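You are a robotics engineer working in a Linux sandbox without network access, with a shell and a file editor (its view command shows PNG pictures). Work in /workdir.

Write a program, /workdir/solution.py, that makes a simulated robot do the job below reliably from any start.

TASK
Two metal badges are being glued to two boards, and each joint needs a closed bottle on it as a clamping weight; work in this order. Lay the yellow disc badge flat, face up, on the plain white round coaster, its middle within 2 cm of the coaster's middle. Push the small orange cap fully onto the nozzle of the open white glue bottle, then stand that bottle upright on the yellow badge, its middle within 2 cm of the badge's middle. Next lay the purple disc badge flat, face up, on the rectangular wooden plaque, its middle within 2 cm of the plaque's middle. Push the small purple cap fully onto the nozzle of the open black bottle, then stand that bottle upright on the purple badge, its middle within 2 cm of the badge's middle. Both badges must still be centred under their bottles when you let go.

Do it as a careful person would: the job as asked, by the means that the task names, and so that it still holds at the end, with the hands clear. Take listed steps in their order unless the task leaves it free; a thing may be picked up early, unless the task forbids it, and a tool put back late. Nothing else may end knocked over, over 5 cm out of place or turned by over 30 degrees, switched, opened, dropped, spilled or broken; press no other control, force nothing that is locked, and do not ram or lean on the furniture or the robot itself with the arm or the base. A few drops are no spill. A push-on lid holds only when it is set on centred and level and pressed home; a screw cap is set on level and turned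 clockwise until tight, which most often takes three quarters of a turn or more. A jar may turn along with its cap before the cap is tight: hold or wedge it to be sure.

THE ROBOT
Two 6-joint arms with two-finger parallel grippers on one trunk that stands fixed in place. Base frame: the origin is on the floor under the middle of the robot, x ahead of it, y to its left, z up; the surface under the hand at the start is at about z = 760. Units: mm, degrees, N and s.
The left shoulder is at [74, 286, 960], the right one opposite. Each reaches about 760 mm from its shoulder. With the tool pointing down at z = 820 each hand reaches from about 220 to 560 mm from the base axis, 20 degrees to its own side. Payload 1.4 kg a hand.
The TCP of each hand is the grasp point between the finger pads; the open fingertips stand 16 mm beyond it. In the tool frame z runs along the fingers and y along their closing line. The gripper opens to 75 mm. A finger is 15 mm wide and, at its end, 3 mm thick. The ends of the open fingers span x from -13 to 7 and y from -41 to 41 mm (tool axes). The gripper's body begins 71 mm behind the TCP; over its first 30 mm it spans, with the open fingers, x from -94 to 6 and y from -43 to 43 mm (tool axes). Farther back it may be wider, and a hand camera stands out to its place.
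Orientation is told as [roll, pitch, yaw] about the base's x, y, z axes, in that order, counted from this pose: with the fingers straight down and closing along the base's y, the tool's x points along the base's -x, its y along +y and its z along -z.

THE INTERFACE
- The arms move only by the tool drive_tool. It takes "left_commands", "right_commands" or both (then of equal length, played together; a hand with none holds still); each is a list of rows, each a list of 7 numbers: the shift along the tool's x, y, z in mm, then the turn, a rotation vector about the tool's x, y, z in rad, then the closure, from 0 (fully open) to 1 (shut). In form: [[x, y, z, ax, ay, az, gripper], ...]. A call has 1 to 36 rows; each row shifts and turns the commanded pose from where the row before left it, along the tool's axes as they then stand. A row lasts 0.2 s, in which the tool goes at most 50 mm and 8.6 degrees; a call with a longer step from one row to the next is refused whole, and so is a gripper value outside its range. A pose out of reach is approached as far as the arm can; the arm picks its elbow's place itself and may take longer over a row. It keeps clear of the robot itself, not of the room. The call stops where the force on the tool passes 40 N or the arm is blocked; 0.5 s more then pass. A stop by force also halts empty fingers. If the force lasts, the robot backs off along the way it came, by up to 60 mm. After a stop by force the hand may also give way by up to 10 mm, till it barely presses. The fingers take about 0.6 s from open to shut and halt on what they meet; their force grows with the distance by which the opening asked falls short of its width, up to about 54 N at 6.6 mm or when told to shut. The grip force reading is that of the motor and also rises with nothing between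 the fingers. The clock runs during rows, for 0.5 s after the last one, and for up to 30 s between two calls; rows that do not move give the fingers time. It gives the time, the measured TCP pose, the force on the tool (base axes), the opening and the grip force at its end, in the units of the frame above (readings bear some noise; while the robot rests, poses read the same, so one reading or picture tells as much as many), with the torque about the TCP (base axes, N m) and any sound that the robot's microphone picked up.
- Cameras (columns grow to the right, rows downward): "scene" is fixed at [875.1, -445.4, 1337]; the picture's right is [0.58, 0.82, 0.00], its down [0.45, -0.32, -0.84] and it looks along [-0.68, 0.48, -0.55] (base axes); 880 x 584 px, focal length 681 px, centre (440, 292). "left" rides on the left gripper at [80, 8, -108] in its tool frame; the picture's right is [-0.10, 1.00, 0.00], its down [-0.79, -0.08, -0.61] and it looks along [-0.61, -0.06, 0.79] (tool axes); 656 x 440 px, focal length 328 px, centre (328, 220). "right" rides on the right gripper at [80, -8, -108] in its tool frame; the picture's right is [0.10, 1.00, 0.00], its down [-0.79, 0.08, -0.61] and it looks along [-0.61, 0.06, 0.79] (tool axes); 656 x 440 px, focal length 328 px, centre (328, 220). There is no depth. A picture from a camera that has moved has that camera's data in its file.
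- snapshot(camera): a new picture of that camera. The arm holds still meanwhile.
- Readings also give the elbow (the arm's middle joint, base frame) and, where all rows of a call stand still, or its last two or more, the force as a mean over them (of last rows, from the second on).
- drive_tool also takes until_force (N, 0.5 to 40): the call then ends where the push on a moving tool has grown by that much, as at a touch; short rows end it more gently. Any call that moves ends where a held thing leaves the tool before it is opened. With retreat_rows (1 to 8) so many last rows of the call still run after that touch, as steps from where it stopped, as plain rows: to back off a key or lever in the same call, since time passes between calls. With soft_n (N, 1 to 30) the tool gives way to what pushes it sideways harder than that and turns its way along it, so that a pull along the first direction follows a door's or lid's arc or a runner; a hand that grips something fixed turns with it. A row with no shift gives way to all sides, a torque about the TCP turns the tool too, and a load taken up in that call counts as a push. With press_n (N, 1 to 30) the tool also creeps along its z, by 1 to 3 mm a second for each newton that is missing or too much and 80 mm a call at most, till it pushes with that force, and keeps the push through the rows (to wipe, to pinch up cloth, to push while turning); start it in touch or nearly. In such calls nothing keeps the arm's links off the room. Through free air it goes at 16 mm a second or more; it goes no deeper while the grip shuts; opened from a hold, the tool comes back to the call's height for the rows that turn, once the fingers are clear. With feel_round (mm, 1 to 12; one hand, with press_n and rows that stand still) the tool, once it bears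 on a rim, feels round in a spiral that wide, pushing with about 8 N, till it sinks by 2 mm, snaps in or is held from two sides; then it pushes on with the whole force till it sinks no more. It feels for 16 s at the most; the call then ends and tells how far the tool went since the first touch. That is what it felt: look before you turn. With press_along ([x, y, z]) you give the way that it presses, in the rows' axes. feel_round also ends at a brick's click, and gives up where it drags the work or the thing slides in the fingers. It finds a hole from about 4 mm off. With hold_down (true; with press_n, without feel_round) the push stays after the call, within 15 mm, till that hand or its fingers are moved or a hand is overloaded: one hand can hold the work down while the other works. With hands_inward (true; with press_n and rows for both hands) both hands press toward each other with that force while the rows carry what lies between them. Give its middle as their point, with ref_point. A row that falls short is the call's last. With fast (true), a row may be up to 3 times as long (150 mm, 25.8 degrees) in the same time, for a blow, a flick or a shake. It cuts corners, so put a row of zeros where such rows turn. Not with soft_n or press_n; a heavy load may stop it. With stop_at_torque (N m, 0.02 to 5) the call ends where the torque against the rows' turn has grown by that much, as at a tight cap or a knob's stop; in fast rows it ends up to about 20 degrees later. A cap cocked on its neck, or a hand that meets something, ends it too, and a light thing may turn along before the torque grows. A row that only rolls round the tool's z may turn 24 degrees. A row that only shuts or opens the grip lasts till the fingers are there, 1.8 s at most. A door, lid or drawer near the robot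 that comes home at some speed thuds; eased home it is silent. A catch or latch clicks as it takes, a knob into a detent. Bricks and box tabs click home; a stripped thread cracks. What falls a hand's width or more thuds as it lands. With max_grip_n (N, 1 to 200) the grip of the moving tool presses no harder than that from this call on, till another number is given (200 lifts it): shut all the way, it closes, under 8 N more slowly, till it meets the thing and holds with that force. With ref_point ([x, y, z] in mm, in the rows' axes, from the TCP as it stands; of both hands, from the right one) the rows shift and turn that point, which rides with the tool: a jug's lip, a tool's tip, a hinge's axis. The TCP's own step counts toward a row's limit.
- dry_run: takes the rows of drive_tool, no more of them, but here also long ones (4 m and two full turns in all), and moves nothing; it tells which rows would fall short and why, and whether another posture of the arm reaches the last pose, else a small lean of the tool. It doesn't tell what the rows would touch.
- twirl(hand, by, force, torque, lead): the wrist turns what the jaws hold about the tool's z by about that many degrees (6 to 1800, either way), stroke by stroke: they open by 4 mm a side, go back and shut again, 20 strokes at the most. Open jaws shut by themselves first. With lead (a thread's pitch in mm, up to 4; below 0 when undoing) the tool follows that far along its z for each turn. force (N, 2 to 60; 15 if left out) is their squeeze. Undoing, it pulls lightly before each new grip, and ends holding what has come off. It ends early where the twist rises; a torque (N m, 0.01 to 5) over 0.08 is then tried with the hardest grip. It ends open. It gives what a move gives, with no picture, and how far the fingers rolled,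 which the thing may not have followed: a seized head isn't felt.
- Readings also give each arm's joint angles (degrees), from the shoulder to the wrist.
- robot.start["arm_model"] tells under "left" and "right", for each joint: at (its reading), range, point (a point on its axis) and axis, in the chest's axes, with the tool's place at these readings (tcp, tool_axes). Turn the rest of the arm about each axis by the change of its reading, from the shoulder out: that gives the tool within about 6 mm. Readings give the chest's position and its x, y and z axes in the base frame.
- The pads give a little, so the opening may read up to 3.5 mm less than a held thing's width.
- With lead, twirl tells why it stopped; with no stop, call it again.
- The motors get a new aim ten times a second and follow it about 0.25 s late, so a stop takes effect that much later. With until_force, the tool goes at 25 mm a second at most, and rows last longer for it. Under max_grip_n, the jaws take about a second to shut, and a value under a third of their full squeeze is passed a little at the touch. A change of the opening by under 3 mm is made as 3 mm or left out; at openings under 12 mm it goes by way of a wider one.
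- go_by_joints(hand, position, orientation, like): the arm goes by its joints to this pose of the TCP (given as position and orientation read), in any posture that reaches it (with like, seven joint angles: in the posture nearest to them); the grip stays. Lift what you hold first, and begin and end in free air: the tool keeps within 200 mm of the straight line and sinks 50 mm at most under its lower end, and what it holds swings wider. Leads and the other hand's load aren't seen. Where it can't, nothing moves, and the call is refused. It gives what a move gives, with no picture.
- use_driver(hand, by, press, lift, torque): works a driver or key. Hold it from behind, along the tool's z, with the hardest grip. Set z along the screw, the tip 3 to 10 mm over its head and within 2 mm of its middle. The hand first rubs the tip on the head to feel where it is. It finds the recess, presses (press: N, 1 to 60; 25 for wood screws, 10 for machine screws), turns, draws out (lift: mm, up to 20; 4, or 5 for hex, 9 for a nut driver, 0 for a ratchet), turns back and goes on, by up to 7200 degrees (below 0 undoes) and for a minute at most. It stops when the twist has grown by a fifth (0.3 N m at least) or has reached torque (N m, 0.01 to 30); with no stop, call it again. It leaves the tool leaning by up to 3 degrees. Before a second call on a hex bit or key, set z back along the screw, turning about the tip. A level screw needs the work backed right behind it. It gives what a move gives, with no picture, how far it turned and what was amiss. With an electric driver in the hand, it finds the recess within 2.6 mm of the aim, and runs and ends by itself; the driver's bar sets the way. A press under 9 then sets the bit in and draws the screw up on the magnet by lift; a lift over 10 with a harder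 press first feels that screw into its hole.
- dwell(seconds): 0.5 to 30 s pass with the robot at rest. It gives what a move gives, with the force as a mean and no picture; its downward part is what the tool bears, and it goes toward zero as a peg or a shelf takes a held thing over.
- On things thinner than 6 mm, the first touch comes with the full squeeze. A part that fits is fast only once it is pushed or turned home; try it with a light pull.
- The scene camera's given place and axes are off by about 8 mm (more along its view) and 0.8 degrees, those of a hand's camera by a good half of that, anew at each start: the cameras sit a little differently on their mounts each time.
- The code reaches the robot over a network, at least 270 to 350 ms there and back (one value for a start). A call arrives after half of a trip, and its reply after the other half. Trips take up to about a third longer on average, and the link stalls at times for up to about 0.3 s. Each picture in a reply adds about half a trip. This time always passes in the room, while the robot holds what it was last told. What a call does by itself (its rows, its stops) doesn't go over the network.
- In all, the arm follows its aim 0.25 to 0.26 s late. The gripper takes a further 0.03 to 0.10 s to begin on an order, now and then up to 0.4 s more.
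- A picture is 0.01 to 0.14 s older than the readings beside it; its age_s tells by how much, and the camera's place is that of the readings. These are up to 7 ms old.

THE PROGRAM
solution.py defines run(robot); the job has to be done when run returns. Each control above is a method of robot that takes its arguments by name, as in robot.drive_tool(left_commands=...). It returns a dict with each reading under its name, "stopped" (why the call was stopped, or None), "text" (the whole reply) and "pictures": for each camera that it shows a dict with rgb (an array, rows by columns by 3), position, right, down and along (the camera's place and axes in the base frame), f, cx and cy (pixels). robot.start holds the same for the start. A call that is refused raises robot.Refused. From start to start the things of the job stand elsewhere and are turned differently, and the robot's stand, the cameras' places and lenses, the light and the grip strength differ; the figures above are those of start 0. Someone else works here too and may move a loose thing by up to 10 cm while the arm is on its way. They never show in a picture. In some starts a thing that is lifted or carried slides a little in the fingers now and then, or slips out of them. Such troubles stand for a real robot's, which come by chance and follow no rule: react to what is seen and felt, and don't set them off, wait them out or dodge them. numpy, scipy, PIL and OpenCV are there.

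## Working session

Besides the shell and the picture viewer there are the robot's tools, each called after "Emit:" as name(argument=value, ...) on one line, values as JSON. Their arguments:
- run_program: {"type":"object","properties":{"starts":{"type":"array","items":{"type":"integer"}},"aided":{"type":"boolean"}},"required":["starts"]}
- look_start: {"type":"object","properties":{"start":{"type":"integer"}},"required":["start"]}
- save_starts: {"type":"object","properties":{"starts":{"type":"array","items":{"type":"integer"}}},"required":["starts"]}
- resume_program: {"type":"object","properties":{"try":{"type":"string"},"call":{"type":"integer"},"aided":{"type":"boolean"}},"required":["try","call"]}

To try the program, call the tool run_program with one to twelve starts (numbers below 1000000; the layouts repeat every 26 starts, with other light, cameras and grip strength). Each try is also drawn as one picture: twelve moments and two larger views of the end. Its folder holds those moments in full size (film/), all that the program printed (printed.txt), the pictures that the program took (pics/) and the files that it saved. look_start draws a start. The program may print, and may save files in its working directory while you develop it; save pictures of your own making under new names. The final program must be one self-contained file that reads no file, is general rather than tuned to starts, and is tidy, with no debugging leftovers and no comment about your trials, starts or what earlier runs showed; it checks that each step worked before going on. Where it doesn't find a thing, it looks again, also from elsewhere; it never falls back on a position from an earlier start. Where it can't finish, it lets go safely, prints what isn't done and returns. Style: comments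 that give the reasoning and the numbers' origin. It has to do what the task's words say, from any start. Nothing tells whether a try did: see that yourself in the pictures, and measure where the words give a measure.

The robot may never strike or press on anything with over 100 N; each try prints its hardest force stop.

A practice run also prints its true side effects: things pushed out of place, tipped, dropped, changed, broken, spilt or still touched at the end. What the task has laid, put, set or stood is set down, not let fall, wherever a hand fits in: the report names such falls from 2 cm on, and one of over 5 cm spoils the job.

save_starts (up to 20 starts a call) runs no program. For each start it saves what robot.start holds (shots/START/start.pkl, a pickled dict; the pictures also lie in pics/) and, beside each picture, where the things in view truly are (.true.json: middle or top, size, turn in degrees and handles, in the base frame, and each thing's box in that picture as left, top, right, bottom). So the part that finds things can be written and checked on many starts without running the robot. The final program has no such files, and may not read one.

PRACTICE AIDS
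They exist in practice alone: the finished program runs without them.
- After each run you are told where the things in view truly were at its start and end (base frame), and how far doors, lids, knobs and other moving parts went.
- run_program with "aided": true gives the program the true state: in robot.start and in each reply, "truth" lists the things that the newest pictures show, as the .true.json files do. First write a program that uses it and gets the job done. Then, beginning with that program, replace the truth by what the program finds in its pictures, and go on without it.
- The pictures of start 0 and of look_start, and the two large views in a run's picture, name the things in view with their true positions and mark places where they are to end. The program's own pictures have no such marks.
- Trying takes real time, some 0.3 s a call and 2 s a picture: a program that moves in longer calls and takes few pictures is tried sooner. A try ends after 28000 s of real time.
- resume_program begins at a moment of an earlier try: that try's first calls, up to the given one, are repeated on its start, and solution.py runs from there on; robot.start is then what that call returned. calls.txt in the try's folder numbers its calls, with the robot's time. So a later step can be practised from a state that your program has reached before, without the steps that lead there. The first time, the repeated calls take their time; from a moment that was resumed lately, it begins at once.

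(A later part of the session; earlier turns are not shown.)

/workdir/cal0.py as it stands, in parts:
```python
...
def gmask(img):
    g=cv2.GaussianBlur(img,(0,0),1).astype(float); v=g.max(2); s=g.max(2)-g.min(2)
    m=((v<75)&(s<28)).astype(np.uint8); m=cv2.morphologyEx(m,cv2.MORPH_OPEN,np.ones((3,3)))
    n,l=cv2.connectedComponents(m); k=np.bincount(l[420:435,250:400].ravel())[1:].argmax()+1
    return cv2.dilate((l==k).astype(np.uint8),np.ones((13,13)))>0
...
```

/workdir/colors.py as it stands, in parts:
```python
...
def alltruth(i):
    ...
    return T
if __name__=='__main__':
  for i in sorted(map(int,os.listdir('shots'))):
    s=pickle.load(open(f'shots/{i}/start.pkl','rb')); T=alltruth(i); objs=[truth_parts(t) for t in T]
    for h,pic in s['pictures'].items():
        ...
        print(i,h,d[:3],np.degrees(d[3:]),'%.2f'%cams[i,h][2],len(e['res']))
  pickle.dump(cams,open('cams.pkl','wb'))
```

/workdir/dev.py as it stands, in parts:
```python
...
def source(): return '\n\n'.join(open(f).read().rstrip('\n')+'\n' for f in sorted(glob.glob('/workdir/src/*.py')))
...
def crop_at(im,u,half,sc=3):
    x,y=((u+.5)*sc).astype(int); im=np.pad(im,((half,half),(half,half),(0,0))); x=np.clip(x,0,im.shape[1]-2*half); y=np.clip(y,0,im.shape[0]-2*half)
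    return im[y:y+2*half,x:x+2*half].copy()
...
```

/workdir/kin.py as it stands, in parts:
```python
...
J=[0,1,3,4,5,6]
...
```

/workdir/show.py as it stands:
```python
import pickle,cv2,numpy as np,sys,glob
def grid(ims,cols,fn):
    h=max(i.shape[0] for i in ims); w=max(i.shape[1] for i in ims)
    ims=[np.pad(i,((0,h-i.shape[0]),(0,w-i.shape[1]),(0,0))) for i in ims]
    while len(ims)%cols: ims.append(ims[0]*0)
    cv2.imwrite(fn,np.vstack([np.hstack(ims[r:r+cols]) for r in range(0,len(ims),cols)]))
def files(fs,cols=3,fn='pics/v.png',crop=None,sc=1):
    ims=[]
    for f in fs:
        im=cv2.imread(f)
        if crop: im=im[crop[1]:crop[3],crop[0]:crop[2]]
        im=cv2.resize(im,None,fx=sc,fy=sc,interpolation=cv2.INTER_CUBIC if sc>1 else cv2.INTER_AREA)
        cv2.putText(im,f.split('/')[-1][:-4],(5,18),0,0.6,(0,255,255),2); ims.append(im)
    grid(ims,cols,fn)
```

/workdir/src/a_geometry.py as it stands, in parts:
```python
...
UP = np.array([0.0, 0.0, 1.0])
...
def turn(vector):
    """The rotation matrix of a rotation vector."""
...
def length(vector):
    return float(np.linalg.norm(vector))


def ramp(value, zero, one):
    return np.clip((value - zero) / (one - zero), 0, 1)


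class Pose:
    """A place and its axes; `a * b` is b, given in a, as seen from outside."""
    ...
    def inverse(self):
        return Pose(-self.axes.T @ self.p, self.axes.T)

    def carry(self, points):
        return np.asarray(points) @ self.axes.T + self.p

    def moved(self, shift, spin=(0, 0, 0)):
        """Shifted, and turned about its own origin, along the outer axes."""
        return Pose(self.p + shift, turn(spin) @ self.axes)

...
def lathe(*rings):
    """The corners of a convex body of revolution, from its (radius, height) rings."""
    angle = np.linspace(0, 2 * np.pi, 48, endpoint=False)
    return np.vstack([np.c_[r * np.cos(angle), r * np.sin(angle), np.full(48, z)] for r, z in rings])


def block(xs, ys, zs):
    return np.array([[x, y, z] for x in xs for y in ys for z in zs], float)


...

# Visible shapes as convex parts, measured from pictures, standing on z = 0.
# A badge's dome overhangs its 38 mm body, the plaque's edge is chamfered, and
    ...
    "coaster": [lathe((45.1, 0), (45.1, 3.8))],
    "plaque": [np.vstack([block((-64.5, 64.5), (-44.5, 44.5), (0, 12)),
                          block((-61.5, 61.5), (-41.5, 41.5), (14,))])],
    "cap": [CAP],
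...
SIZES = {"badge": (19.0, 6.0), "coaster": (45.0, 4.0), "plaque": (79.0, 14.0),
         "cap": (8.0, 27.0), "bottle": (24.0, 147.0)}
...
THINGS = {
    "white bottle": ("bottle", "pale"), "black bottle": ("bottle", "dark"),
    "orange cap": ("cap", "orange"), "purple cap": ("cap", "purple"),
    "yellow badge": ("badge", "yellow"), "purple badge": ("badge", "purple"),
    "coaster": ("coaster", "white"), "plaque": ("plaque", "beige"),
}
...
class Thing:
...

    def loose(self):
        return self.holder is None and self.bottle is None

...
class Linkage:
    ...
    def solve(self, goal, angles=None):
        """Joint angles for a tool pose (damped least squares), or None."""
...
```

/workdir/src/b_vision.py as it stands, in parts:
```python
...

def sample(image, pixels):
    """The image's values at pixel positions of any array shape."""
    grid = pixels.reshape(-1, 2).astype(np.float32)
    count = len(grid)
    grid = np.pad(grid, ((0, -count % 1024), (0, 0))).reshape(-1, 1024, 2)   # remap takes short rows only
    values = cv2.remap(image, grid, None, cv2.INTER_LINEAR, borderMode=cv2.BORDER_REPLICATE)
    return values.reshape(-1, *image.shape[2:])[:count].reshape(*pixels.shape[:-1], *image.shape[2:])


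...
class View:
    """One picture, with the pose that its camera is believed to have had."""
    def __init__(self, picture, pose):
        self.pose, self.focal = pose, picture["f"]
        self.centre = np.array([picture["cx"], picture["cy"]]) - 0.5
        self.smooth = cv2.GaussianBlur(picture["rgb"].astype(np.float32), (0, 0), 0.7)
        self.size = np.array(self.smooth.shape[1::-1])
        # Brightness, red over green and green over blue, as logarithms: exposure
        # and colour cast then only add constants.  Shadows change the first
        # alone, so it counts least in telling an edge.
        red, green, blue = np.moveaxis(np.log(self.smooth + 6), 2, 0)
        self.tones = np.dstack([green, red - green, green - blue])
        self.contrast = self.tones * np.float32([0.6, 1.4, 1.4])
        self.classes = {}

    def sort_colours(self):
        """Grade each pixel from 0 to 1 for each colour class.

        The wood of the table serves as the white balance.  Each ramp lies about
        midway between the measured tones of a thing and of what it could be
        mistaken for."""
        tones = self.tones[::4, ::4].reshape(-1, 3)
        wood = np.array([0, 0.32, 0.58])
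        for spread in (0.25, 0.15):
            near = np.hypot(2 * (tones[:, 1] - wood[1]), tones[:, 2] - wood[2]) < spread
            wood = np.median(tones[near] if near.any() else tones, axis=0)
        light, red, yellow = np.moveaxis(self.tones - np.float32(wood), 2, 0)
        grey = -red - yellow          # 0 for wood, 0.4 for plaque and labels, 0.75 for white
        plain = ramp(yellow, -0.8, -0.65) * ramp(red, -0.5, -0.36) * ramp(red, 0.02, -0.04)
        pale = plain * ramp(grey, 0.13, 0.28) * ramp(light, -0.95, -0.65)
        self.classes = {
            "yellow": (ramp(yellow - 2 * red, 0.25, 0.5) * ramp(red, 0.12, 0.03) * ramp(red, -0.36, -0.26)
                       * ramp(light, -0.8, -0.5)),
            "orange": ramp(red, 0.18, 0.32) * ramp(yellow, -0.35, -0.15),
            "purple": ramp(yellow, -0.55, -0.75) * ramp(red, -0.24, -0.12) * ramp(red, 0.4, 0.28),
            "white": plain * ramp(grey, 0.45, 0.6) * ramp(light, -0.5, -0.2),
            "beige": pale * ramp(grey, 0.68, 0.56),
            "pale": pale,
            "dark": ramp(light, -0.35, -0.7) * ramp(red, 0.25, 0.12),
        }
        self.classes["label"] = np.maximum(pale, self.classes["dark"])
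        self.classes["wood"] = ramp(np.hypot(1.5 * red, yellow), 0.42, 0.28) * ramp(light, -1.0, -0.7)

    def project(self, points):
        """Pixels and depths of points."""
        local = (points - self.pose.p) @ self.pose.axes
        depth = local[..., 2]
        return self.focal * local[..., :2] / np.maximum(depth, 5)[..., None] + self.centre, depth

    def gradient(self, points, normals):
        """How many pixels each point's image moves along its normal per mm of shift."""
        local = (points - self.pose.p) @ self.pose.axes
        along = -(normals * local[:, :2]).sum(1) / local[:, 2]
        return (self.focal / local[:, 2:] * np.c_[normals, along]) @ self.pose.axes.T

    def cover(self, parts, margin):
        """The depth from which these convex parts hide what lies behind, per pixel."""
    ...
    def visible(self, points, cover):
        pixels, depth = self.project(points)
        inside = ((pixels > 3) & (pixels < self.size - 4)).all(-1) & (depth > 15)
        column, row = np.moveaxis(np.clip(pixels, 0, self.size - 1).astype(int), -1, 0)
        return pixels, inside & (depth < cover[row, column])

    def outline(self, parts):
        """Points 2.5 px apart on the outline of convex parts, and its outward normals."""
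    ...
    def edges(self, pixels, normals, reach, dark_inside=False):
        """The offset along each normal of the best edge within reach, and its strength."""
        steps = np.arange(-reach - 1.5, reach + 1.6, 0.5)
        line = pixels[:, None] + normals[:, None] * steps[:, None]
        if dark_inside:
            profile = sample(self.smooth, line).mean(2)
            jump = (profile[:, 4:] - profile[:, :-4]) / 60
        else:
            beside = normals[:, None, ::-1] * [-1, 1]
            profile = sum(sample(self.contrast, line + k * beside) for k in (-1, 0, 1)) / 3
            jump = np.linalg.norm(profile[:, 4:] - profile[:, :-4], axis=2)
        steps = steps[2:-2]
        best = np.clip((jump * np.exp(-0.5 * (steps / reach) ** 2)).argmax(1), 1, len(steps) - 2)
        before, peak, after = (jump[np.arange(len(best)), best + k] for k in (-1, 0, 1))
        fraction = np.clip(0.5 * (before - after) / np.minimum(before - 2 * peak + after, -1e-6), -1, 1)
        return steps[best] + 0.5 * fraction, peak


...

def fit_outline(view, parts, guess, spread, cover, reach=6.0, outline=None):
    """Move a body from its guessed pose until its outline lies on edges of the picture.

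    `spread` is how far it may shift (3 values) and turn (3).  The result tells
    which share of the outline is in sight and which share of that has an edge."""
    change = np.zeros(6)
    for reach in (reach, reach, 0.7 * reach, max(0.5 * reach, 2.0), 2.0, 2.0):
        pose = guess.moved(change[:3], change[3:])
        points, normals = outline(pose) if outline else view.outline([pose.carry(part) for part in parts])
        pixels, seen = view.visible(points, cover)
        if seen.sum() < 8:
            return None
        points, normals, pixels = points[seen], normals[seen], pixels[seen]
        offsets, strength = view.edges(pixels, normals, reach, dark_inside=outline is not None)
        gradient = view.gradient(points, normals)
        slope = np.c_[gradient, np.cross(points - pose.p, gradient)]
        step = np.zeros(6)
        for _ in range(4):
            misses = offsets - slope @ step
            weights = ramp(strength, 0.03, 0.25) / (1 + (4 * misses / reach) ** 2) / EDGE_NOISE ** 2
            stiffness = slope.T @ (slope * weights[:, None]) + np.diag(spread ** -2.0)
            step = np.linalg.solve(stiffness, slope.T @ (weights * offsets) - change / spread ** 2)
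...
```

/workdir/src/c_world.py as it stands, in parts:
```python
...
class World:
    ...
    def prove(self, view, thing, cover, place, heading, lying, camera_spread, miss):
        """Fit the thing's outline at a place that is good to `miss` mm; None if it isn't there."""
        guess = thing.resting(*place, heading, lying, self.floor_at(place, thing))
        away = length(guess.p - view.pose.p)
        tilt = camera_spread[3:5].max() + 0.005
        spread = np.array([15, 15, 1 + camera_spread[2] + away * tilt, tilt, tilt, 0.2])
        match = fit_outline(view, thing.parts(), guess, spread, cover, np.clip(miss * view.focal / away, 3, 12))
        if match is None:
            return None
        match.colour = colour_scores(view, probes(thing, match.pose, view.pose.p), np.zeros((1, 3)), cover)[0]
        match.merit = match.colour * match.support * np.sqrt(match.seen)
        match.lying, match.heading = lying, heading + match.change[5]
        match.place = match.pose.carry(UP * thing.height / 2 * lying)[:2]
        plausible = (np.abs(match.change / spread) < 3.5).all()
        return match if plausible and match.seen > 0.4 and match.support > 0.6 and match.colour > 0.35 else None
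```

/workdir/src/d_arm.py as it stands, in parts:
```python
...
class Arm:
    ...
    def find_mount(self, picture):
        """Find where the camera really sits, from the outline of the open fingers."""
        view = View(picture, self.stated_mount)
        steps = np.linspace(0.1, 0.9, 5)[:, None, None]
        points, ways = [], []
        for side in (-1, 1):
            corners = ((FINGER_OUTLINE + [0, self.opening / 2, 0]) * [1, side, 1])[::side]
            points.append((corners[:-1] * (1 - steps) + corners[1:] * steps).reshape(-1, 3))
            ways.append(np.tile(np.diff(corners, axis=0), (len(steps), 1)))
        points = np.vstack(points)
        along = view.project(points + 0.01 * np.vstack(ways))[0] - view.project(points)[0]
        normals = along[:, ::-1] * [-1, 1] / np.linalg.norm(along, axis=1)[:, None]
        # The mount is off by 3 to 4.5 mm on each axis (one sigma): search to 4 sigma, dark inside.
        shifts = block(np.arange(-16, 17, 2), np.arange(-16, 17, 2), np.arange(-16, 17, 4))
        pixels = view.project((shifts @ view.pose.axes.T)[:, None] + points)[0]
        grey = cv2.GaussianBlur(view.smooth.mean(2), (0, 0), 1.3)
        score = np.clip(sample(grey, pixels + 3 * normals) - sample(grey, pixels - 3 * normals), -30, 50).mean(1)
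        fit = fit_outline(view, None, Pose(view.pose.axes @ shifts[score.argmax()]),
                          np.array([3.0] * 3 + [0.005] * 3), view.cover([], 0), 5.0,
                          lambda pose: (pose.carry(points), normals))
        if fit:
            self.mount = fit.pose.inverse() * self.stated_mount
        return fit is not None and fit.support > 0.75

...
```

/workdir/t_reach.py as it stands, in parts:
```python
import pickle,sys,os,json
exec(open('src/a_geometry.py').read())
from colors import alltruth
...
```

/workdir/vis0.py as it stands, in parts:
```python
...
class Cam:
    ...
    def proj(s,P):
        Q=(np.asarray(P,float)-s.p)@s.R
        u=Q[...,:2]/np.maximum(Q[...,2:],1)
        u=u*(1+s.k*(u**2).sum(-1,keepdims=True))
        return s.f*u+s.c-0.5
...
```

View /workdir/pics/v.png

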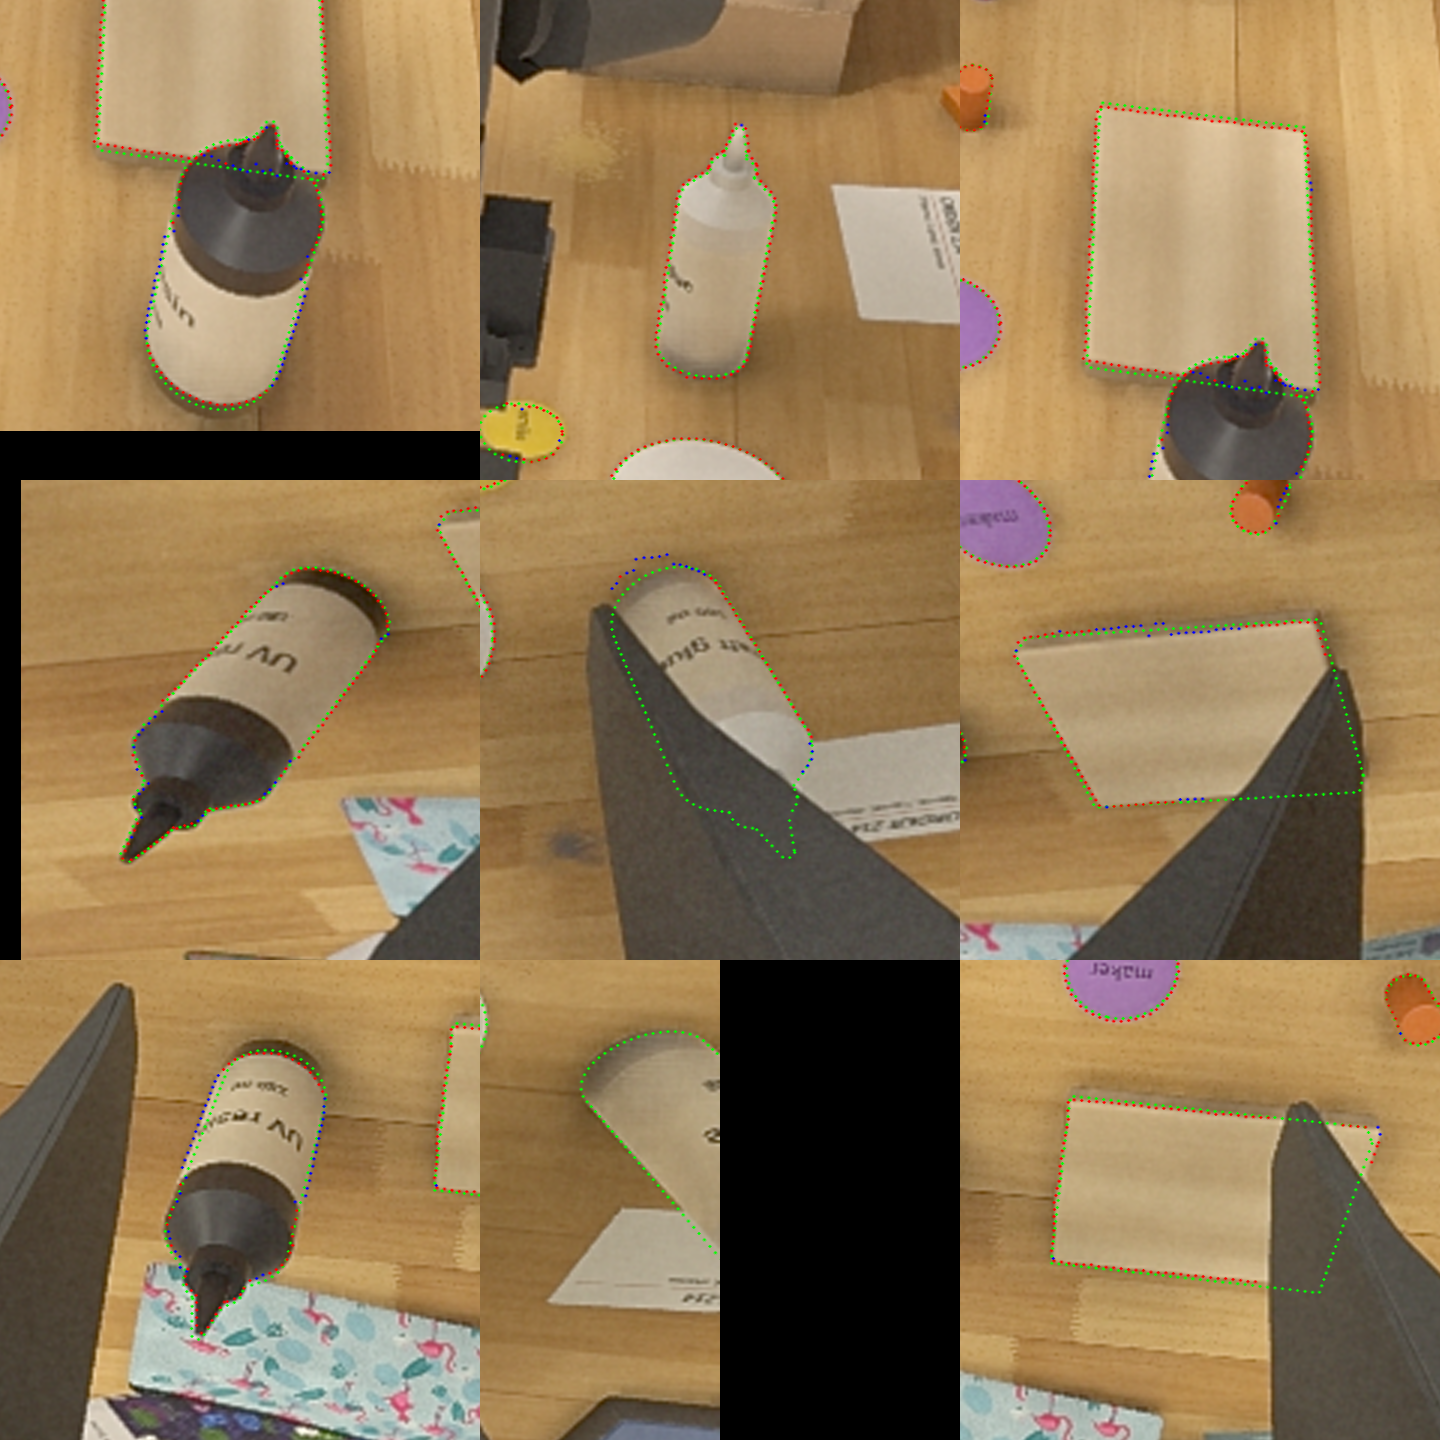

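```bash
cd /workdir; python3 - <<'E'
b=open('src/b_vision.py').read()
b=b.replace('''def fit_outline(view, parts, guess, spread, cover, reach=6.0, outline=None):
    """Move a body from its guessed pose until its outline lies on edges of the picture.

''','''def fit_outline(view, outline, guess, spread, cover, reach, dark_inside=False):
    """Move a body from its guessed pose until `outline(view, pose)` lies on edges of the picture.

''')
b=b.replace('''outline(pose) if outline else view.outline([pose.carry(part) for part in parts])''','outline(view, pose)')
b=b.replace('dark_inside=outline is not None)','dark_inside)')
open('src/b_vision.py','w').write(b)
a=open('src/a_geometry.py').read()
a=a.replace('''    def loose(self):''','''    def outline(self, view, pose):
        points, normals = view.outline([pose.carry(part) for part in self.parts()])
        # A bottle's foot is left out: the label's edge just above it is easily taken for it.
        keep = pose.inverse().carry(points)[:, 2] > (12 if self.kind == "bottle" else -1)
        return points[keep], normals[keep]

    def loose(self):''')
a=a.replace('''[np.vstack([block((-64.5, 64.5), (-44.5, 44.5), (0, 12)),
                          block((-61.5, 61.5), (-41.5, 41.5), (14,))])],''','''[block((-64, 64), (-44, 44), (13.0,))],''')
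open('src/a_geometry.py','w').write(a)
c=open('src/c_world.py').read()
c=c.replace('fit_outline(view, thing.parts(), guess','fit_outline(view, thing.outline, guess')
open('src/c_world.py','w').write(c)
d=open('src/d_arm.py').read()
d=d.replace('''fit_outline(view, None, Pose(view.pose.axes @ shifts[score.argmax()]),
                          np.array([3.0] * 3 + [0.005] * 3), view.cover([], 0), 5.0,
                          lambda pose: (pose.carry(points), normals))''','''fit_outline(view, lambda _, pose: (pose.carry(points), normals),
                          Pose(view.pose.axes @ shifts[score.argmax()]), np.array([3.0] * 3 + [0.005] * 3),
                          view.cover([], 0), 5.0, dark_inside=True)''')
open('src/d_arm.py','w').write(d)
E
cat > shapecal.py <<'E'
from dev import *
exec(source())
import vis0
from colors import alltruth
np.set_printoptions(precision=2,suppress=True,linewidth=190)
P0=dict(br=21.7,bz=3,bf=20,cr=45.1,cz=3.8,pa=64,pb=44,pz=13,kr=7.9,kz=26.5,k0=0.0,r=24.2,sz=98,cor=11.2,co0=113,co1=120,nr=5.6,nz=128,tr=2,tz=143,bias=0)
def shapes(p):
    return {"badge":[lathe((p['bf'],0),(p['br'],p['bz']),(12,5.3),(5,6))],"coaster":[lathe((p['cr'],0),(p['cr'],p['cz']))],
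     "plaque":[block((-p['pa'],p['pa']),(-p['pb'],p['pb']),(p['pz'],))],"cap":[lathe((p['kr'],p['k0']),(p['kr'],p['kz']))],
     "bottle":[lathe((p['r'],0),(p['r'],p['sz']),(p['cor'],p['co0'])),lathe((p['cor'],p['co0']),(p['cor'],p['co1'])),lathe((p['nr'],p['co1']),(p['nr'],p['nz']),(p['tr'],p['tz']))]}
USE={'badge':['br','bz','bf'],'coaster':['cr','cz'],'plaque':['pa','pb','pz'],'cap':['kr','kz'],'bottle':['r','sz','cor','co0','co1','nr','nz','tr','tz']}
def sd(view,parts,px):
    out=np.full(len(px),1e9)
    for part in parts:
        u=view.project(part)[0]; h=u[cv2.convexHull(u.astype(np.float32),returnPoints=False)[:,0]]
        s=np.roll(h,-1,0)-h; n=np.c_[s[:,1],-s[:,0]]; n/=np.linalg.norm(n,axis=1)[:,None]+1e-12
        out=np.minimum(out,(px@n.T-(h*n).sum(1)).max(1))
    return out
def tpose(t):
    return Pose([*t['centre'][:2],760],turn(np.radians(t['yaw'])*UP))
def calibrate(D,iters=(4,3,2,2,2)):
    p=dict(P0); keys=list(p)
    for reach in iters:
        S=shapes(p); H=np.zeros((len(keys),)*2); g=np.zeros(len(keys)); back=[]; allr={}
        for v,items,mask in D:
            Js=[];Jc=[];R=[];W=[]
            for kind,pose in items:
                parts=[pose.carry(x) for x in S[kind]]; X,N=v.outline(parts)
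                if not len(X): continue
                others=[q.carry(x) for k2,q in items if q is not pose and q.p[2]+SIZES[k2][1]>pose.p[2]+SIZES[kind][1]/4 for x in S[k2]]
                u,ok=v.visible(X,np.minimum(mask,v.cover(others,3)))
                if kind=='bottle': ok&=pose.inverse().carry(X)[:,2]>12
                if ok.sum()<8: continue
                X,N,u=X[ok],N[ok],u[ok]; t,st=v.edges(u,N,reach); px=u+N*t[:,None]
                r=sd(v,parts,px); J=np.zeros((len(r),len(keys))); J[:,-1]=-1
                for k in USE[kind]:
                    q=dict(p); q[k]+=0.05; J[:,keys.index(k)]=(sd(v,[pose.carry(x) for x in shapes(q)[kind]],px)-r)/0.05
                r=r-p['bias']; G=v.gradient(X,N)
                Js.append(J); Jc.append(np.c_[G,np.cross(X-v.pose.p,G)]); R.append(r); W.append(ramp(st,.03,.25)/(1+(4*r/reach)**2)); allr.setdefault(kind,[]).append(r)
            if not Js: back.append(None); continue
            Js,Jc,R,W=np.vstack(Js),np.vstack(Jc),np.concatenate(R),np.concatenate(W)
            C=np.linalg.inv(Jc.T@(Jc*W[:,None])+np.diag([1e-2]*3+[1e3]*3)); B=Js.T@(Jc*W[:,None]); gc=Jc.T@(W*R)
            H+=Js.T@(Js*W[:,None])-B@C@B.T; g+=Js.T@(W*R)-B@C@gc; back.append((C,B,gc))
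        H+=np.eye(len(keys)); ds=-np.linalg.solve(H,g)
        for k,d in zip(keys,ds): p[k]+=d
        for (v,_,_),b in zip(D,back):
            if b: C,B,gc=b; dc=-C@(gc+B.T@ds); v.pose=v.pose.moved(dc[:3],dc[3:])
        print(reach,{k:round(float(x),2) for k,x in p.items()},{k:round(float(np.median(np.abs(np.concatenate(x)))),2) for k,x in allr.items()},flush=True)
    print('sd',dict(zip(keys,np.sqrt(np.diag(np.linalg.inv(H))).round(2).tolist())))
    return p
if __name__=='__main__':
    from cal0 import gmask
    cams=pickle.load(open('cams.pkl','rb')); D=[]
    def add(pic,c,T,hand):
        v=View(pic,Pose(c.p,c.R)); mask=np.where(gmask(pic['rgb']),0,np.inf).astype(np.float32) if hand else v.cover([],0); del v.smooth,v.tones
        D.append((v,[(THINGS[t['key']][0],tpose(t)) for t in T],mask))
    for (i,h),(c,d,res,n) in cams.items():
        if i>25 or res>0.4 or n<250: continue
        add(pickle.load(open(f'shots/{i}/start.pkl','rb'))['pictures'][h],c,alltruth(i),h!='scene')
    for i,h,pic,last,d,e in pickle.load(open('runs/005_start4/cal.pkl','rb')):
        if np.median(np.abs(e['res']))<0.5 and h!='scene' and i<52: add(pic,vis0.Cam(pic).moved(d),alltruth(4),True)
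    print(len(D)); calibrate(D)
E
time python3 shapecal.py
```

```text
79
4 {'br': 21.69, 'bz': 2.58, 'bf': 20.38, 'cr': 45.33, 'cz': 2.88, 'pa': 64.8, 'pb': 44.92, 'pz': 11.21, 'kr': 7.78, 'kz': 25.85, 'k0': 0.0, 'r': 24.38, 'sz': 97.26, 'cor': 11.01, 'co0': 112.88, 'co1': 119.94, 'nr': 5.53, 'nz': 127.89, 'tr': 1.82, 'tz': 142.29, 'bias': -0.01} {'badge': 0.39, 'coaster': 0.24, 'bottle': 0.36, 'plaque': 0.7, 'cap': 0.36}
3 {'br': 21.64, 'bz': 2.39, 'bf': 20.5, 'cr': 45.34, 'cz': 2.52, 'pa': 64.8, 'pb': 44.9, 'pz': 10.82, 'kr': 7.72, 'kz': 25.47, 'k0': 0.0, 'r': 24.37, 'sz': 96.92, 'cor': 10.9, 'co0': 112.53, 'co1': 119.74, 'nr': 5.46, 'nz': 127.68, 'tr': 1.79, 'tz': 141.8, 'bias': 0.05} {'badge': 0.38, 'coaster': 0.19, 'bottle': 0.27, 'plaque': 0.14, 'cap': 0.31}
2 {'br': 21.62, 'bz': 2.34, 'bf': 20.5, 'cr': 45.33, 'cz': 2.35, 'pa': 64.75, 'pb': 44.85, 'pz': 10.69, 'kr': 7.68, 'kz': 25.33, 'k0': 0.0, 'r': 24.36, 'sz': 96.76, 'cor': 10.84, 'co0': 112.29, 'co1': 119.62, 'nr': 5.43, 'nz': 127.48, 'tr': 1.8, 'tz': 141.57, 'bias': 0.09} {'badge': 0.37, 'coaster': 0.17, 'bottle': 0.25, 'plaque': 0.12, 'cap': 0.33}
2 {'br': 21.62, 'bz': 2.33, 'bf': 20.5, 'cr': 45.33, 'cz': 2.28, 'pa': 64.73, 'pb': 44.83, 'pz': 10.64, 'kr': 7.67, 'kz': 25.25, 'k0': 0.0, 'r': 24.35, 'sz': 96.7, 'cor': 10.82, 'co0': 112.12, 'co1': 119.54, 'nr': 5.43, 'nz': 127.35, 'tr': 1.83, 'tz': 141.44, 'bias': 0.1} {'badge': 0.35, 'coaster': 0.16, 'bottle': 0.24, 'plaque': 0.12, 'cap': 0.33}
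2 {'br': 21.62, 'bz': 2.34, 'bf': 20.5, 'cr': 45.34, 'cz': 2.22, 'pa': 64.73, 'pb': 44.83, 'pz': 10.6, 'kr': 7.67, 'kz': 25.19, 'k0': 0.0, 'r': 24.35, 'sz': 96.67, 'cor': 10.82, 'co0': 112.02, 'co1': 119.49, 'nr': 5.44, 'nz': 127.24, 'tr': 1.85, 'tz': 141.35, 'bias': 0.1} {'badge': 0.34, 'coaster': 0.16, 'bottle': 0.24, 'plaque': 0.12, 'cap': 0.33}
sd {'br': 0.04, 'bz': 0.08, 'bf': 0.07, 'cr': 0.05, 'cz': 0.1, 'pa': 0.05, 'pb': 0.05, 'pz': 0.07, 'kr': 0.04, 'kz': 0.11, 'k0': 1.0, 'r': 0.04, 'sz': 0.11, 'cor': 0.07, 'co0': 0.19, 'co1': 0.12, 'nr': 0.1, 'nz': 0.46, 'tr': 0.11, 'tz': 0.2, 'bias': 0.03}
real	0m21.879s
user	0m20.537s
sys	0m1.386s
```

```bash
cd /workdir; cat > t_close.py <<'E'
from shapecal import *
from show import grid
T=alltruth(4); ims=[]
C=pickle.load(open('runs/005_start4/cal.pkl','rb'))
for key,n in (('yellow badge',3),('purple cap',3),('orange cap',3),('white bottle',3)):
    t=[t for t in T if t['key']==key][0]; c0=np.array(t['centre'])+(UP*50 if 'bottle' in key else 0); cand=[]
    for i,h,pic,last,d,e in C:
        if h=='scene': continue
        c=vis0.Cam(pic).moved(d); u=c.proj(c0[None])[0]
        if 40<u[0]<616 and 40<u[1]<330 and (c0-c.p)@c.R[:,2]>0: cand.append((length(c0-c.p),i,u,pic))
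    for dist,i,u,pic in sorted(cand,key=lambda x:x[0])[:n]:
        half=int(328/dist*(30 if 'cap' not in key else 22)); im=crop_at((255*(pic['rgb'][:,:,::-1]/255)**.7).astype(np.uint8),u,half,1)
        im=cv2.resize(im,(360,360),interpolation=cv2.INTER_CUBIC); cv2.putText(im,f'{i} {dist:.0f}',(5,18),0,0.6,(0,255,255),2); ims.append(im)
grid(ims,4,'pics/v.png')
E
python3 t_close.py
```

```text
(no output)
```

View /workdir/pics/v.png

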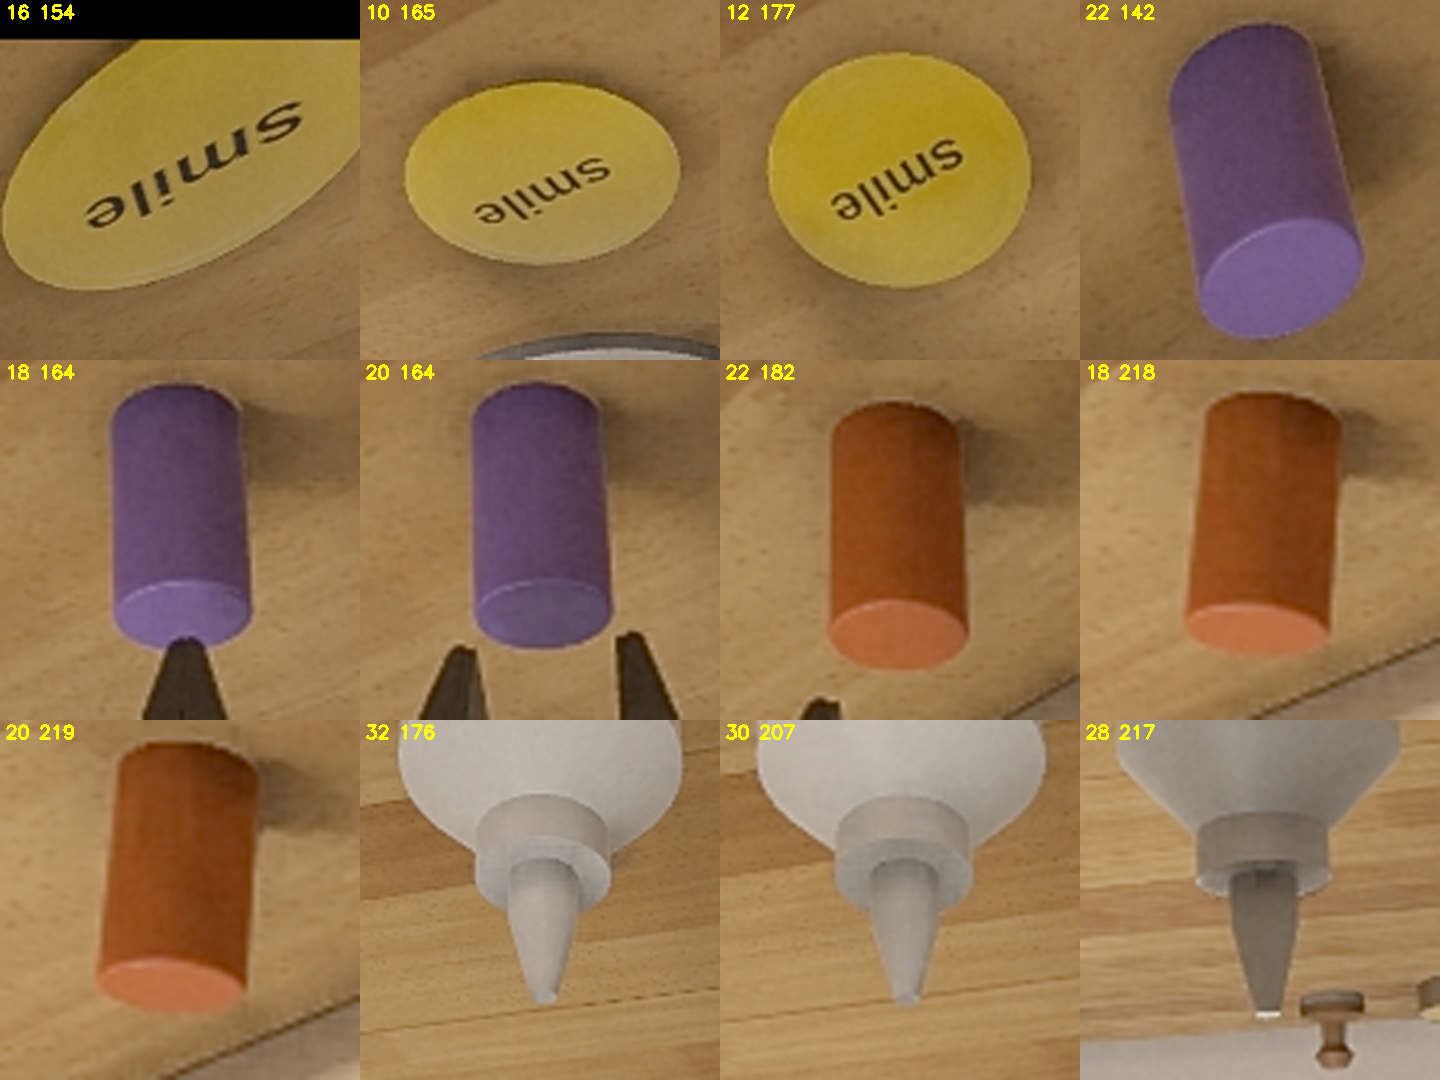

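```bash
cd /workdir; python3 - <<'E'
s=open('shapecal.py').read()
s=s.replace("bz=3,bf=20,cr=45.1,cz=3.8","bz=3.5,bd=5.0,cr=45.1,cz=4.0")
s=s.replace("lathe((p['bf'],0),(p['br'],p['bz']),(12,5.3),(5,6))","lathe((p['br'],p['bz']),(18,p['bd']))").replace("lathe((p['cr'],0),(p['cr'],p['cz']))","lathe((p['cr'],p['cz']))")
s=s.replace("['br','bz','bf'],'coaster':['cr','cz']","['br','bz','bd'],'coaster':['cr']").replace("'cap':['kr','kz']","'cap':['kr','kz','k0']")
s=s.replace("iters=(4,3,2,2,2)","iters=(4,3,3,2,2,2,2)")
open('shapecal.py','w').write(s)
E
time python3 shapecal.py
```

```text
79
4 {'br': 21.49, 'bz': 4.24, 'bd': 5.09, 'cr': 45.52, 'cz': 4.0, 'pa': 64.53, 'pb': 44.66, 'pz': 12.85, 'kr': 7.55, 'kz': 27.25, 'k0': 1.28, 'r': 24.16, 'sz': 98.91, 'cor': 11.01, 'co0': 113.69, 'co1': 121.1, 'nr': 5.63, 'nz': 128.32, 'tr': 1.76, 'tz': 143.63, 'bias': 0.19} {'badge': 0.5, 'coaster': 0.5, 'bottle': 0.36, 'plaque': 0.7, 'cap': 0.36}
3 {'br': 21.42, 'bz': 4.36, 'bd': 5.09, 'cr': 45.48, 'cz': 4.0, 'pa': 64.46, 'pb': 44.58, 'pz': 12.97, 'kr': 7.4, 'kz': 27.43, 'k0': 1.55, 'r': 24.11, 'sz': 99.07, 'cor': 10.86, 'co0': 113.83, 'co1': 121.39, 'nr': 5.55, 'nz': 128.51, 'tr': 1.68, 'tz': 143.62, 'bias': 0.29} {'badge': 0.36, 'coaster': 0.16, 'bottle': 0.25, 'plaque': 0.14, 'cap': 0.31}
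3 {'br': 21.37, 'bz': 4.33, 'bd': 5.09, 'cr': 45.43, 'cz': 4.0, 'pa': 64.4, 'pb': 44.51, 'pz': 12.99, 'kr': 7.32, 'kz': 27.45, 'k0': 1.6, 'r': 24.06, 'sz': 99.12, 'cor': 10.76, 'co0': 113.93, 'co1': 121.53, 'nr': 5.45, 'nz': 128.76, 'tr': 1.66, 'tz': 143.56, 'bias': 0.33} {'badge': 0.34, 'coaster': 0.15, 'bottle': 0.23, 'plaque': 0.13, 'cap': 0.31}
2 {'br': 21.38, 'bz': 4.33, 'bd': 5.09, 'cr': 45.39, 'cz': 4.0, 'pa': 64.37, 'pb': 44.47, 'pz': 12.98, 'kr': 7.28, 'kz': 27.46, 'k0': 1.64, 'r': 24.06, 'sz': 99.11, 'cor': 10.72, 'co0': 113.93, 'co1': 121.57, 'nr': 5.38, 'nz': 128.89, 'tr': 1.67, 'tz': 143.51, 'bias': 0.36} {'badge': 0.3, 'coaster': 0.15, 'bottle': 0.22, 'plaque': 0.13, 'cap': 0.31}
2 {'br': 21.38, 'bz': 4.33, 'bd': 5.09, 'cr': 45.37, 'cz': 4.0, 'pa': 64.36, 'pb': 44.45, 'pz': 12.98, 'kr': 7.26, 'kz': 27.45, 'k0': 1.66, 'r': 24.05, 'sz': 99.11, 'cor': 10.69, 'co0': 113.92, 'co1': 121.58, 'nr': 5.33, 'nz': 129.07, 'tr': 1.67, 'tz': 143.5, 'bias': 0.37} {'badge': 0.29, 'coaster': 0.15, 'bottle': 0.22, 'plaque': 0.13, 'cap': 0.31}
2 {'br': 21.38, 'bz': 4.33, 'bd': 5.09, 'cr': 45.37, 'cz': 4.0, 'pa': 64.35, 'pb': 44.43, 'pz': 12.97, 'kr': 7.25, 'kz': 27.45, 'k0': 1.67, 'r': 24.05, 'sz': 99.11, 'cor': 10.68, 'co0': 113.91, 'co1': 121.6, 'nr': 5.3, 'nz': 129.17, 'tr': 1.67, 'tz': 143.48, 'bias': 0.38} {'badge': 0.28, 'coaster': 0.14, 'bottle': 0.22, 'plaque': 0.13, 'cap': 0.31}
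2 {'br': 21.38, 'bz': 4.33, 'bd': 5.09, 'cr': 45.36, 'cz': 4.0, 'pa': 64.35, 'pb': 44.43, 'pz': 12.97, 'kr': 7.25, 'kz': 27.45, 'k0': 1.67, 'r': 24.05, 'sz': 99.11, 'cor': 10.66, 'co0': 113.9, 'co1': 121.61, 'nr': 5.28, 'nz': 129.2, 'tr': 1.67, 'tz': 143.47, 'bias': 0.38} {'badge': 0.27, 'coaster': 0.14, 'bottle': 0.22, 'plaque': 0.12, 'cap': 0.31}
sd {'br': 0.04, 'bz': 0.06, 'bd': 1.0, 'cr': 0.05, 'cz': 1.0, 'pa': 0.05, 'pb': 0.05, 'pz': 0.05, 'kr': 0.04, 'kz': 0.1, 'k0': 0.11, 'r': 0.04, 'sz': 0.1, 'cor': 0.07, 'co0': 0.18, 'co1': 0.12, 'nr': 0.1, 'nz': 0.48, 'tr': 0.11, 'tz': 0.19, 'bias': 0.03}
real	0m27.314s
user	0m26.482s
sys	0m0.976s
```

```bash
cd /workdir; python3 - <<'E'
b=open('src/b_vision.py').read()
b=b.replace('''        # Brightness, red over green and green over blue, as logarithms: exposure
        # and colour cast then only add constants.  Shadows change the first
        # alone, so it counts least in telling an edge.
        red, green, blue = np.moveaxis(np.log(self.smooth + 6), 2, 0)
        self.tones = np.dstack([green, red - green, green - blue])
        self.contrast = self.tones * np.float32([0.6, 1.4, 1.4])
        self.classes = {}
''','''        self.classes = {}
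''')
b=b.replace('''        tones = self.tones[::4, ::4].reshape(-1, 3)
''','''        image = np.log(self.smooth + 6) @ TONES      # exposure and colour cast only add constants here
        tones = image[::4, ::4].reshape(-1, 3)
''')
b=b.replace("np.moveaxis(self.tones - np.float32(wood), 2, 0)","np.moveaxis(image - np.float32(wood), 2, 0)")
b=b.replace('''            profile = sum(sample(self.contrast, line + k * beside) for k in (-1, 0, 1)) / 3
''','''            profile = sum(sample(self.smooth, line + k * beside) for k in (-1, 0, 1)) / 3
            # Shadows change the brightness alone, so it counts least in telling an edge.
            profile = profile / (profile.mean(1, keepdims=True) + 6) @ TONES * [0.6, 1.4, 1.4]
''')
b=b.replace('''def sample(image, pixels):''','''# From red, green and blue to brightness, red over green and green over blue.
TONES = np.float32([[0, 1, 0], [1, -1, 1], [0, 0, -1]])


def sample(image, pixels):''')
open('src/b_vision.py','w').write(b)
s=open('shapecal.py').read()
s=s.replace("; del v.smooth,v.tones","")
s=s.replace("allr.setdefault(kind,[]).append(r)","allr.setdefault(kind,[]).append(r)\n                if kind=='cap' and reach==2.01: print(pose.p,'%.0f'%length(pose.p-v.pose.p),np.linalg.lstsq(np.c_[N,np.ones(len(N))],r,rcond=None)[0],'%.2f'%np.median(abs(r)))")
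s=s.replace("iters=(4,3,3,2,2,2,2)","iters=(4,3,3,2,2,2,2.01)")
open('shapecal.py','w').write(s)
E
time python3 shapecal.py | awk 'NR<8||NR>100'
```

```text
79
4 {'br': 21.3, 'bz': 4.27, 'bd': 4.71, 'cr': 45.2, 'cz': 4.0, 'pa': 64.29, 'pb': 44.52, 'pz': 12.81, 'kr': 7.65, 'kz': 26.83, 'k0': 0.59, 'r': 24.07, 'sz': 99.42, 'cor': 11.07, 'co0': 113.93, 'co1': 121.31, 'nr': 5.68, 'nz': 128.53, 'tr': 1.81, 'tz': 143.63, 'bias': 0.1} {'badge': 0.43, 'coaster': 0.61, 'bottle': 0.23, 'plaque': 0.6, 'cap': 0.31}
3 {'br': 21.21, 'bz': 4.33, 'bd': 4.71, 'cr': 45.19, 'cz': 4.0, 'pa': 64.28, 'pb': 44.51, 'pz': 12.85, 'kr': 7.59, 'kz': 26.93, 'k0': 0.67, 'r': 24.04, 'sz': 99.6, 'cor': 10.92, 'co0': 114.29, 'co1': 121.71, 'nr': 5.62, 'nz': 128.73, 'tr': 1.81, 'tz': 143.67, 'bias': 0.14} {'badge': 0.31, 'coaster': 0.11, 'bottle': 0.18, 'plaque': 0.12, 'cap': 0.14}
3 {'br': 21.17, 'bz': 4.32, 'bd': 4.71, 'cr': 45.18, 'cz': 4.0, 'pa': 64.27, 'pb': 44.5, 'pz': 12.86, 'kr': 7.58, 'kz': 26.94, 'k0': 0.65, 'r': 24.03, 'sz': 99.66, 'cor': 10.85, 'co0': 114.43, 'co1': 121.87, 'nr': 5.56, 'nz': 128.94, 'tr': 1.81, 'tz': 143.7, 'bias': 0.15} {'badge': 0.31, 'coaster': 0.1, 'bottle': 0.17, 'plaque': 0.12, 'cap': 0.14}
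2 {'br': 21.17, 'bz': 4.33, 'bd': 4.71, 'cr': 45.14, 'cz': 4.0, 'pa': 64.24, 'pb': 44.47, 'pz': 12.86, 'kr': 7.55, 'kz': 26.95, 'k0': 0.67, 'r': 24.02, 'sz': 99.64, 'cor': 10.8, 'co0': 114.45, 'co1': 121.91, 'nr': 5.5, 'nz': 129.03, 'tr': 1.8, 'tz': 143.7, 'bias': 0.17} {'badge': 0.32, 'coaster': 0.1, 'bottle': 0.17, 'plaque': 0.12, 'cap': 0.14}
2 {'br': 21.16, 'bz': 4.32, 'bd': 4.71, 'cr': 45.12, 'cz': 4.0, 'pa': 64.22, 'pb': 44.45, 'pz': 12.86, 'kr': 7.53, 'kz': 26.96, 'k0': 0.67, 'r': 24.01, 'sz': 99.64, 'cor': 10.78, 'co0': 114.48, 'co1': 121.94, 'nr': 5.46, 'nz': 129.16, 'tr': 1.8, 'tz': 143.7, 'bias': 0.19} {'badge': 0.31, 'coaster': 0.1, 'bottle': 0.17, 'plaque': 0.12, 'cap': 0.14}
2 {'br': 21.16, 'bz': 4.32, 'bd': 4.71, 'cr': 45.11, 'cz': 4.0, 'pa': 64.21, 'pb': 44.44, 'pz': 12.86, 'kr': 7.52, 'kz': 26.96, 'k0': 0.67, 'r': 24.0, 'sz': 99.63, 'cor': 10.76, 'co0': 114.51, 'co1': 121.95, 'nr': 5.42, 'nz': 129.3, 'tr': 1.79, 'tz': 143.68, 'bias': 0.2} {'badge': 0.3, 'coaster': 0.1, 'bottle': 0.17, 'plaque': 0.12, 'cap': 0.14}
[350.  70. 760.] 399 [-0.1  -0.02 -0.01] 0.10
[350. -10. 760.] 424 [ 0.01 -0.02 -0.14] 0.15
[400. -10. 760.] 427 [ 0.02  0.14 -0.  ] 0.16
[400.  70. 760.] 449 [ 0.06  0.06 -0.05] 0.08
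[350.  70. 760.] 884 [-0.05 -0.05  0.  ] 0.09
[350. -10. 760.] 854 [ 0.16  0.06 -0.03] 0.17
[350.  70. 760.] 423 [0.01 0.01 0.  ] 0.09
[350. -10. 760.] 401 [ 0.03  0.09 -0.01] 0.16
[350.  70. 760.] 400 [-0.15  0.05  0.01] 0.15
[350. -10. 760.] 423 [-0.08 -0.06 -0.23] 0.19
[400. 120. 760.] 950 [-0.05 -0.03 -0.1 ] 0.14
[400.  40. 760.] 894 [ 0.11  0.05 -0.17] 0.20
[400. 120. 760.] 469 [-0.1  -0.1  -0.03] 0.09
[400.  40. 760.] 442 [-0.07 -0.08 -0.14] 0.08
[400. 120. 760.] 409 [-0.06 -0.13 -0.03] 0.19
[400.  40. 760.] 423 [ 0.01 -0.07 -0.19] 0.26
[350. 170. 760.] 998 [-0.07  0.04 -0.01] 0.10
[350.  90. 760.] 949 [ 0.09  0.21 -0.09] 0.20
[350. 170. 760.] 408 [-0.11  0.16 -0.01] 0.15
[350.  90. 760.] 439 [ 0.02 -0.02 -0.24] 0.25
[350.  40. 760.] 880 [0.01 0.04 0.03] 0.10
[350. 120. 760.] 840 [ 0.12 -0.05  0.07] 0.16
[350.  40. 760.] 408 [-0.01  0.16 -0.01] 0.12
[350. 120. 760.] 433 [ 0.04  0.02 -0.05] 0.08
[350.  40. 760.] 429 [ 0.07 -0.15 -0.17] 0.19
[350. 120. 760.] 397 [-0.12 -0.01  0.01] 0.10
[300. -60. 760.] 874 [ 0.14  0.11 -0.16] 0.19
[300.  20. 760.] 928 [-0.01 -0.04  0.02] 0.07
[300. -60. 760.] 391 [0.05 0.27 0.14] 0.17
[300.  20. 760.] 409 [0.01 0.02 0.03] 0.10
[300. -60. 760.] 421 [-0.14 -0.07  0.01] 0.13
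[300.  20. 760.] 388 [-0.3  -0.15  0.15] 0.25
[350. 170. 760.] 894 [ 0.16 -0.09 -0.17] 0.13
[350.  90. 760.] 931 [-0.06 -0.04 -0.22] 0.21
[350. 170. 760.] 452 [0.16 0.18 0.03] 0.19
[350.  90. 760.] 421 [ 0.09  0.24 -0.14] 0.29
[350. 170. 760.] 390 [-0.17 -0.06 -0.04] 0.08
[350.  90. 760.] 415 [ 0.   -0.02 -0.07] 0.12
[350.  70. 760.] 434 [0.02 0.02 0.03] 0.08
[350. -10. 760.] 412 [-0.04  0.13 -0.08] 0.21
[350.  70. 760.] 401 [-0.13 -0.13 -0.01] 0.14
[350. -10. 760.] 427 [-0.02 -0.05 -0.09] 0.14
[350.  70. 760.] 364 [-0.2  -0.11  0.  ] 0.17
[350. -10. 760.] 401 [ 0.03 -0.09 -0.03] 0.13
[350.  70. 760.] 392 [-0.41 -0.   -0.06] 0.22
[350. -10. 760.] 425 [-0.12 -0.12 -0.18] 0.11
[350.  70. 760.] 176 [-0.29 -0.36  0.41] 0.32
[350. -10. 760.] 228 [ 0.03 -0.36  0.05] 0.19
[350.  70. 760.] 151 [-0.52  0.1   0.67] 0.59
[350. -10. 760.] 189 [ 0.18 -0.2   0.21] 0.24
[350.  70. 760.] 369 [0.06 0.07 0.09] 0.15
[350. -10. 760.] 322 [-0.64 -0.3   0.52] 0.30
[350.  70. 760.] 298 [-0.58 -0.16  0.42] 0.26
2.01 {'br': 21.15, 'bz': 4.32, 'bd': 4.71, 'cr': 45.1, 'cz': 4.0, 'pa': 64.2, 'pb': 44.42, 'pz': 12.86, 'kr': 7.5, 'kz': 26.97, 'k0': 0.67, 'r': 23.99, 'sz': 99.64, 'cor': 10.75, 'co0': 114.52, 'co1': 121.96, 'nr': 5.39, 'nz': 129.42, 'tr': 1.78, 'tz': 143.69, 'bias': 0.2} {'badge': 0.29, 'coaster': 0.1, 'bottle': 0.17, 'plaque': 0.12, 'cap': 0.14}
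sd {'br': 0.04, 'bz': 0.06, 'bd': 1.0, 'cr': 0.04, 'cz': 1.0, 'pa': 0.05, 'pb': 0.05, 'pz': 0.05, 'kr': 0.04, 'kz': 0.09, 'k0': 0.1, 'r': 0.04, 'sz': 0.09, 'cor': 0.06, 'co0': 0.17, 'co1': 0.11, 'nr': 0.09, 'nz': 0.44, 'tr': 0.1, 'tz': 0.18, 'bias': 0.03}
real	0m26.261s
user	0m25.581s
sys	0m0.818s
```

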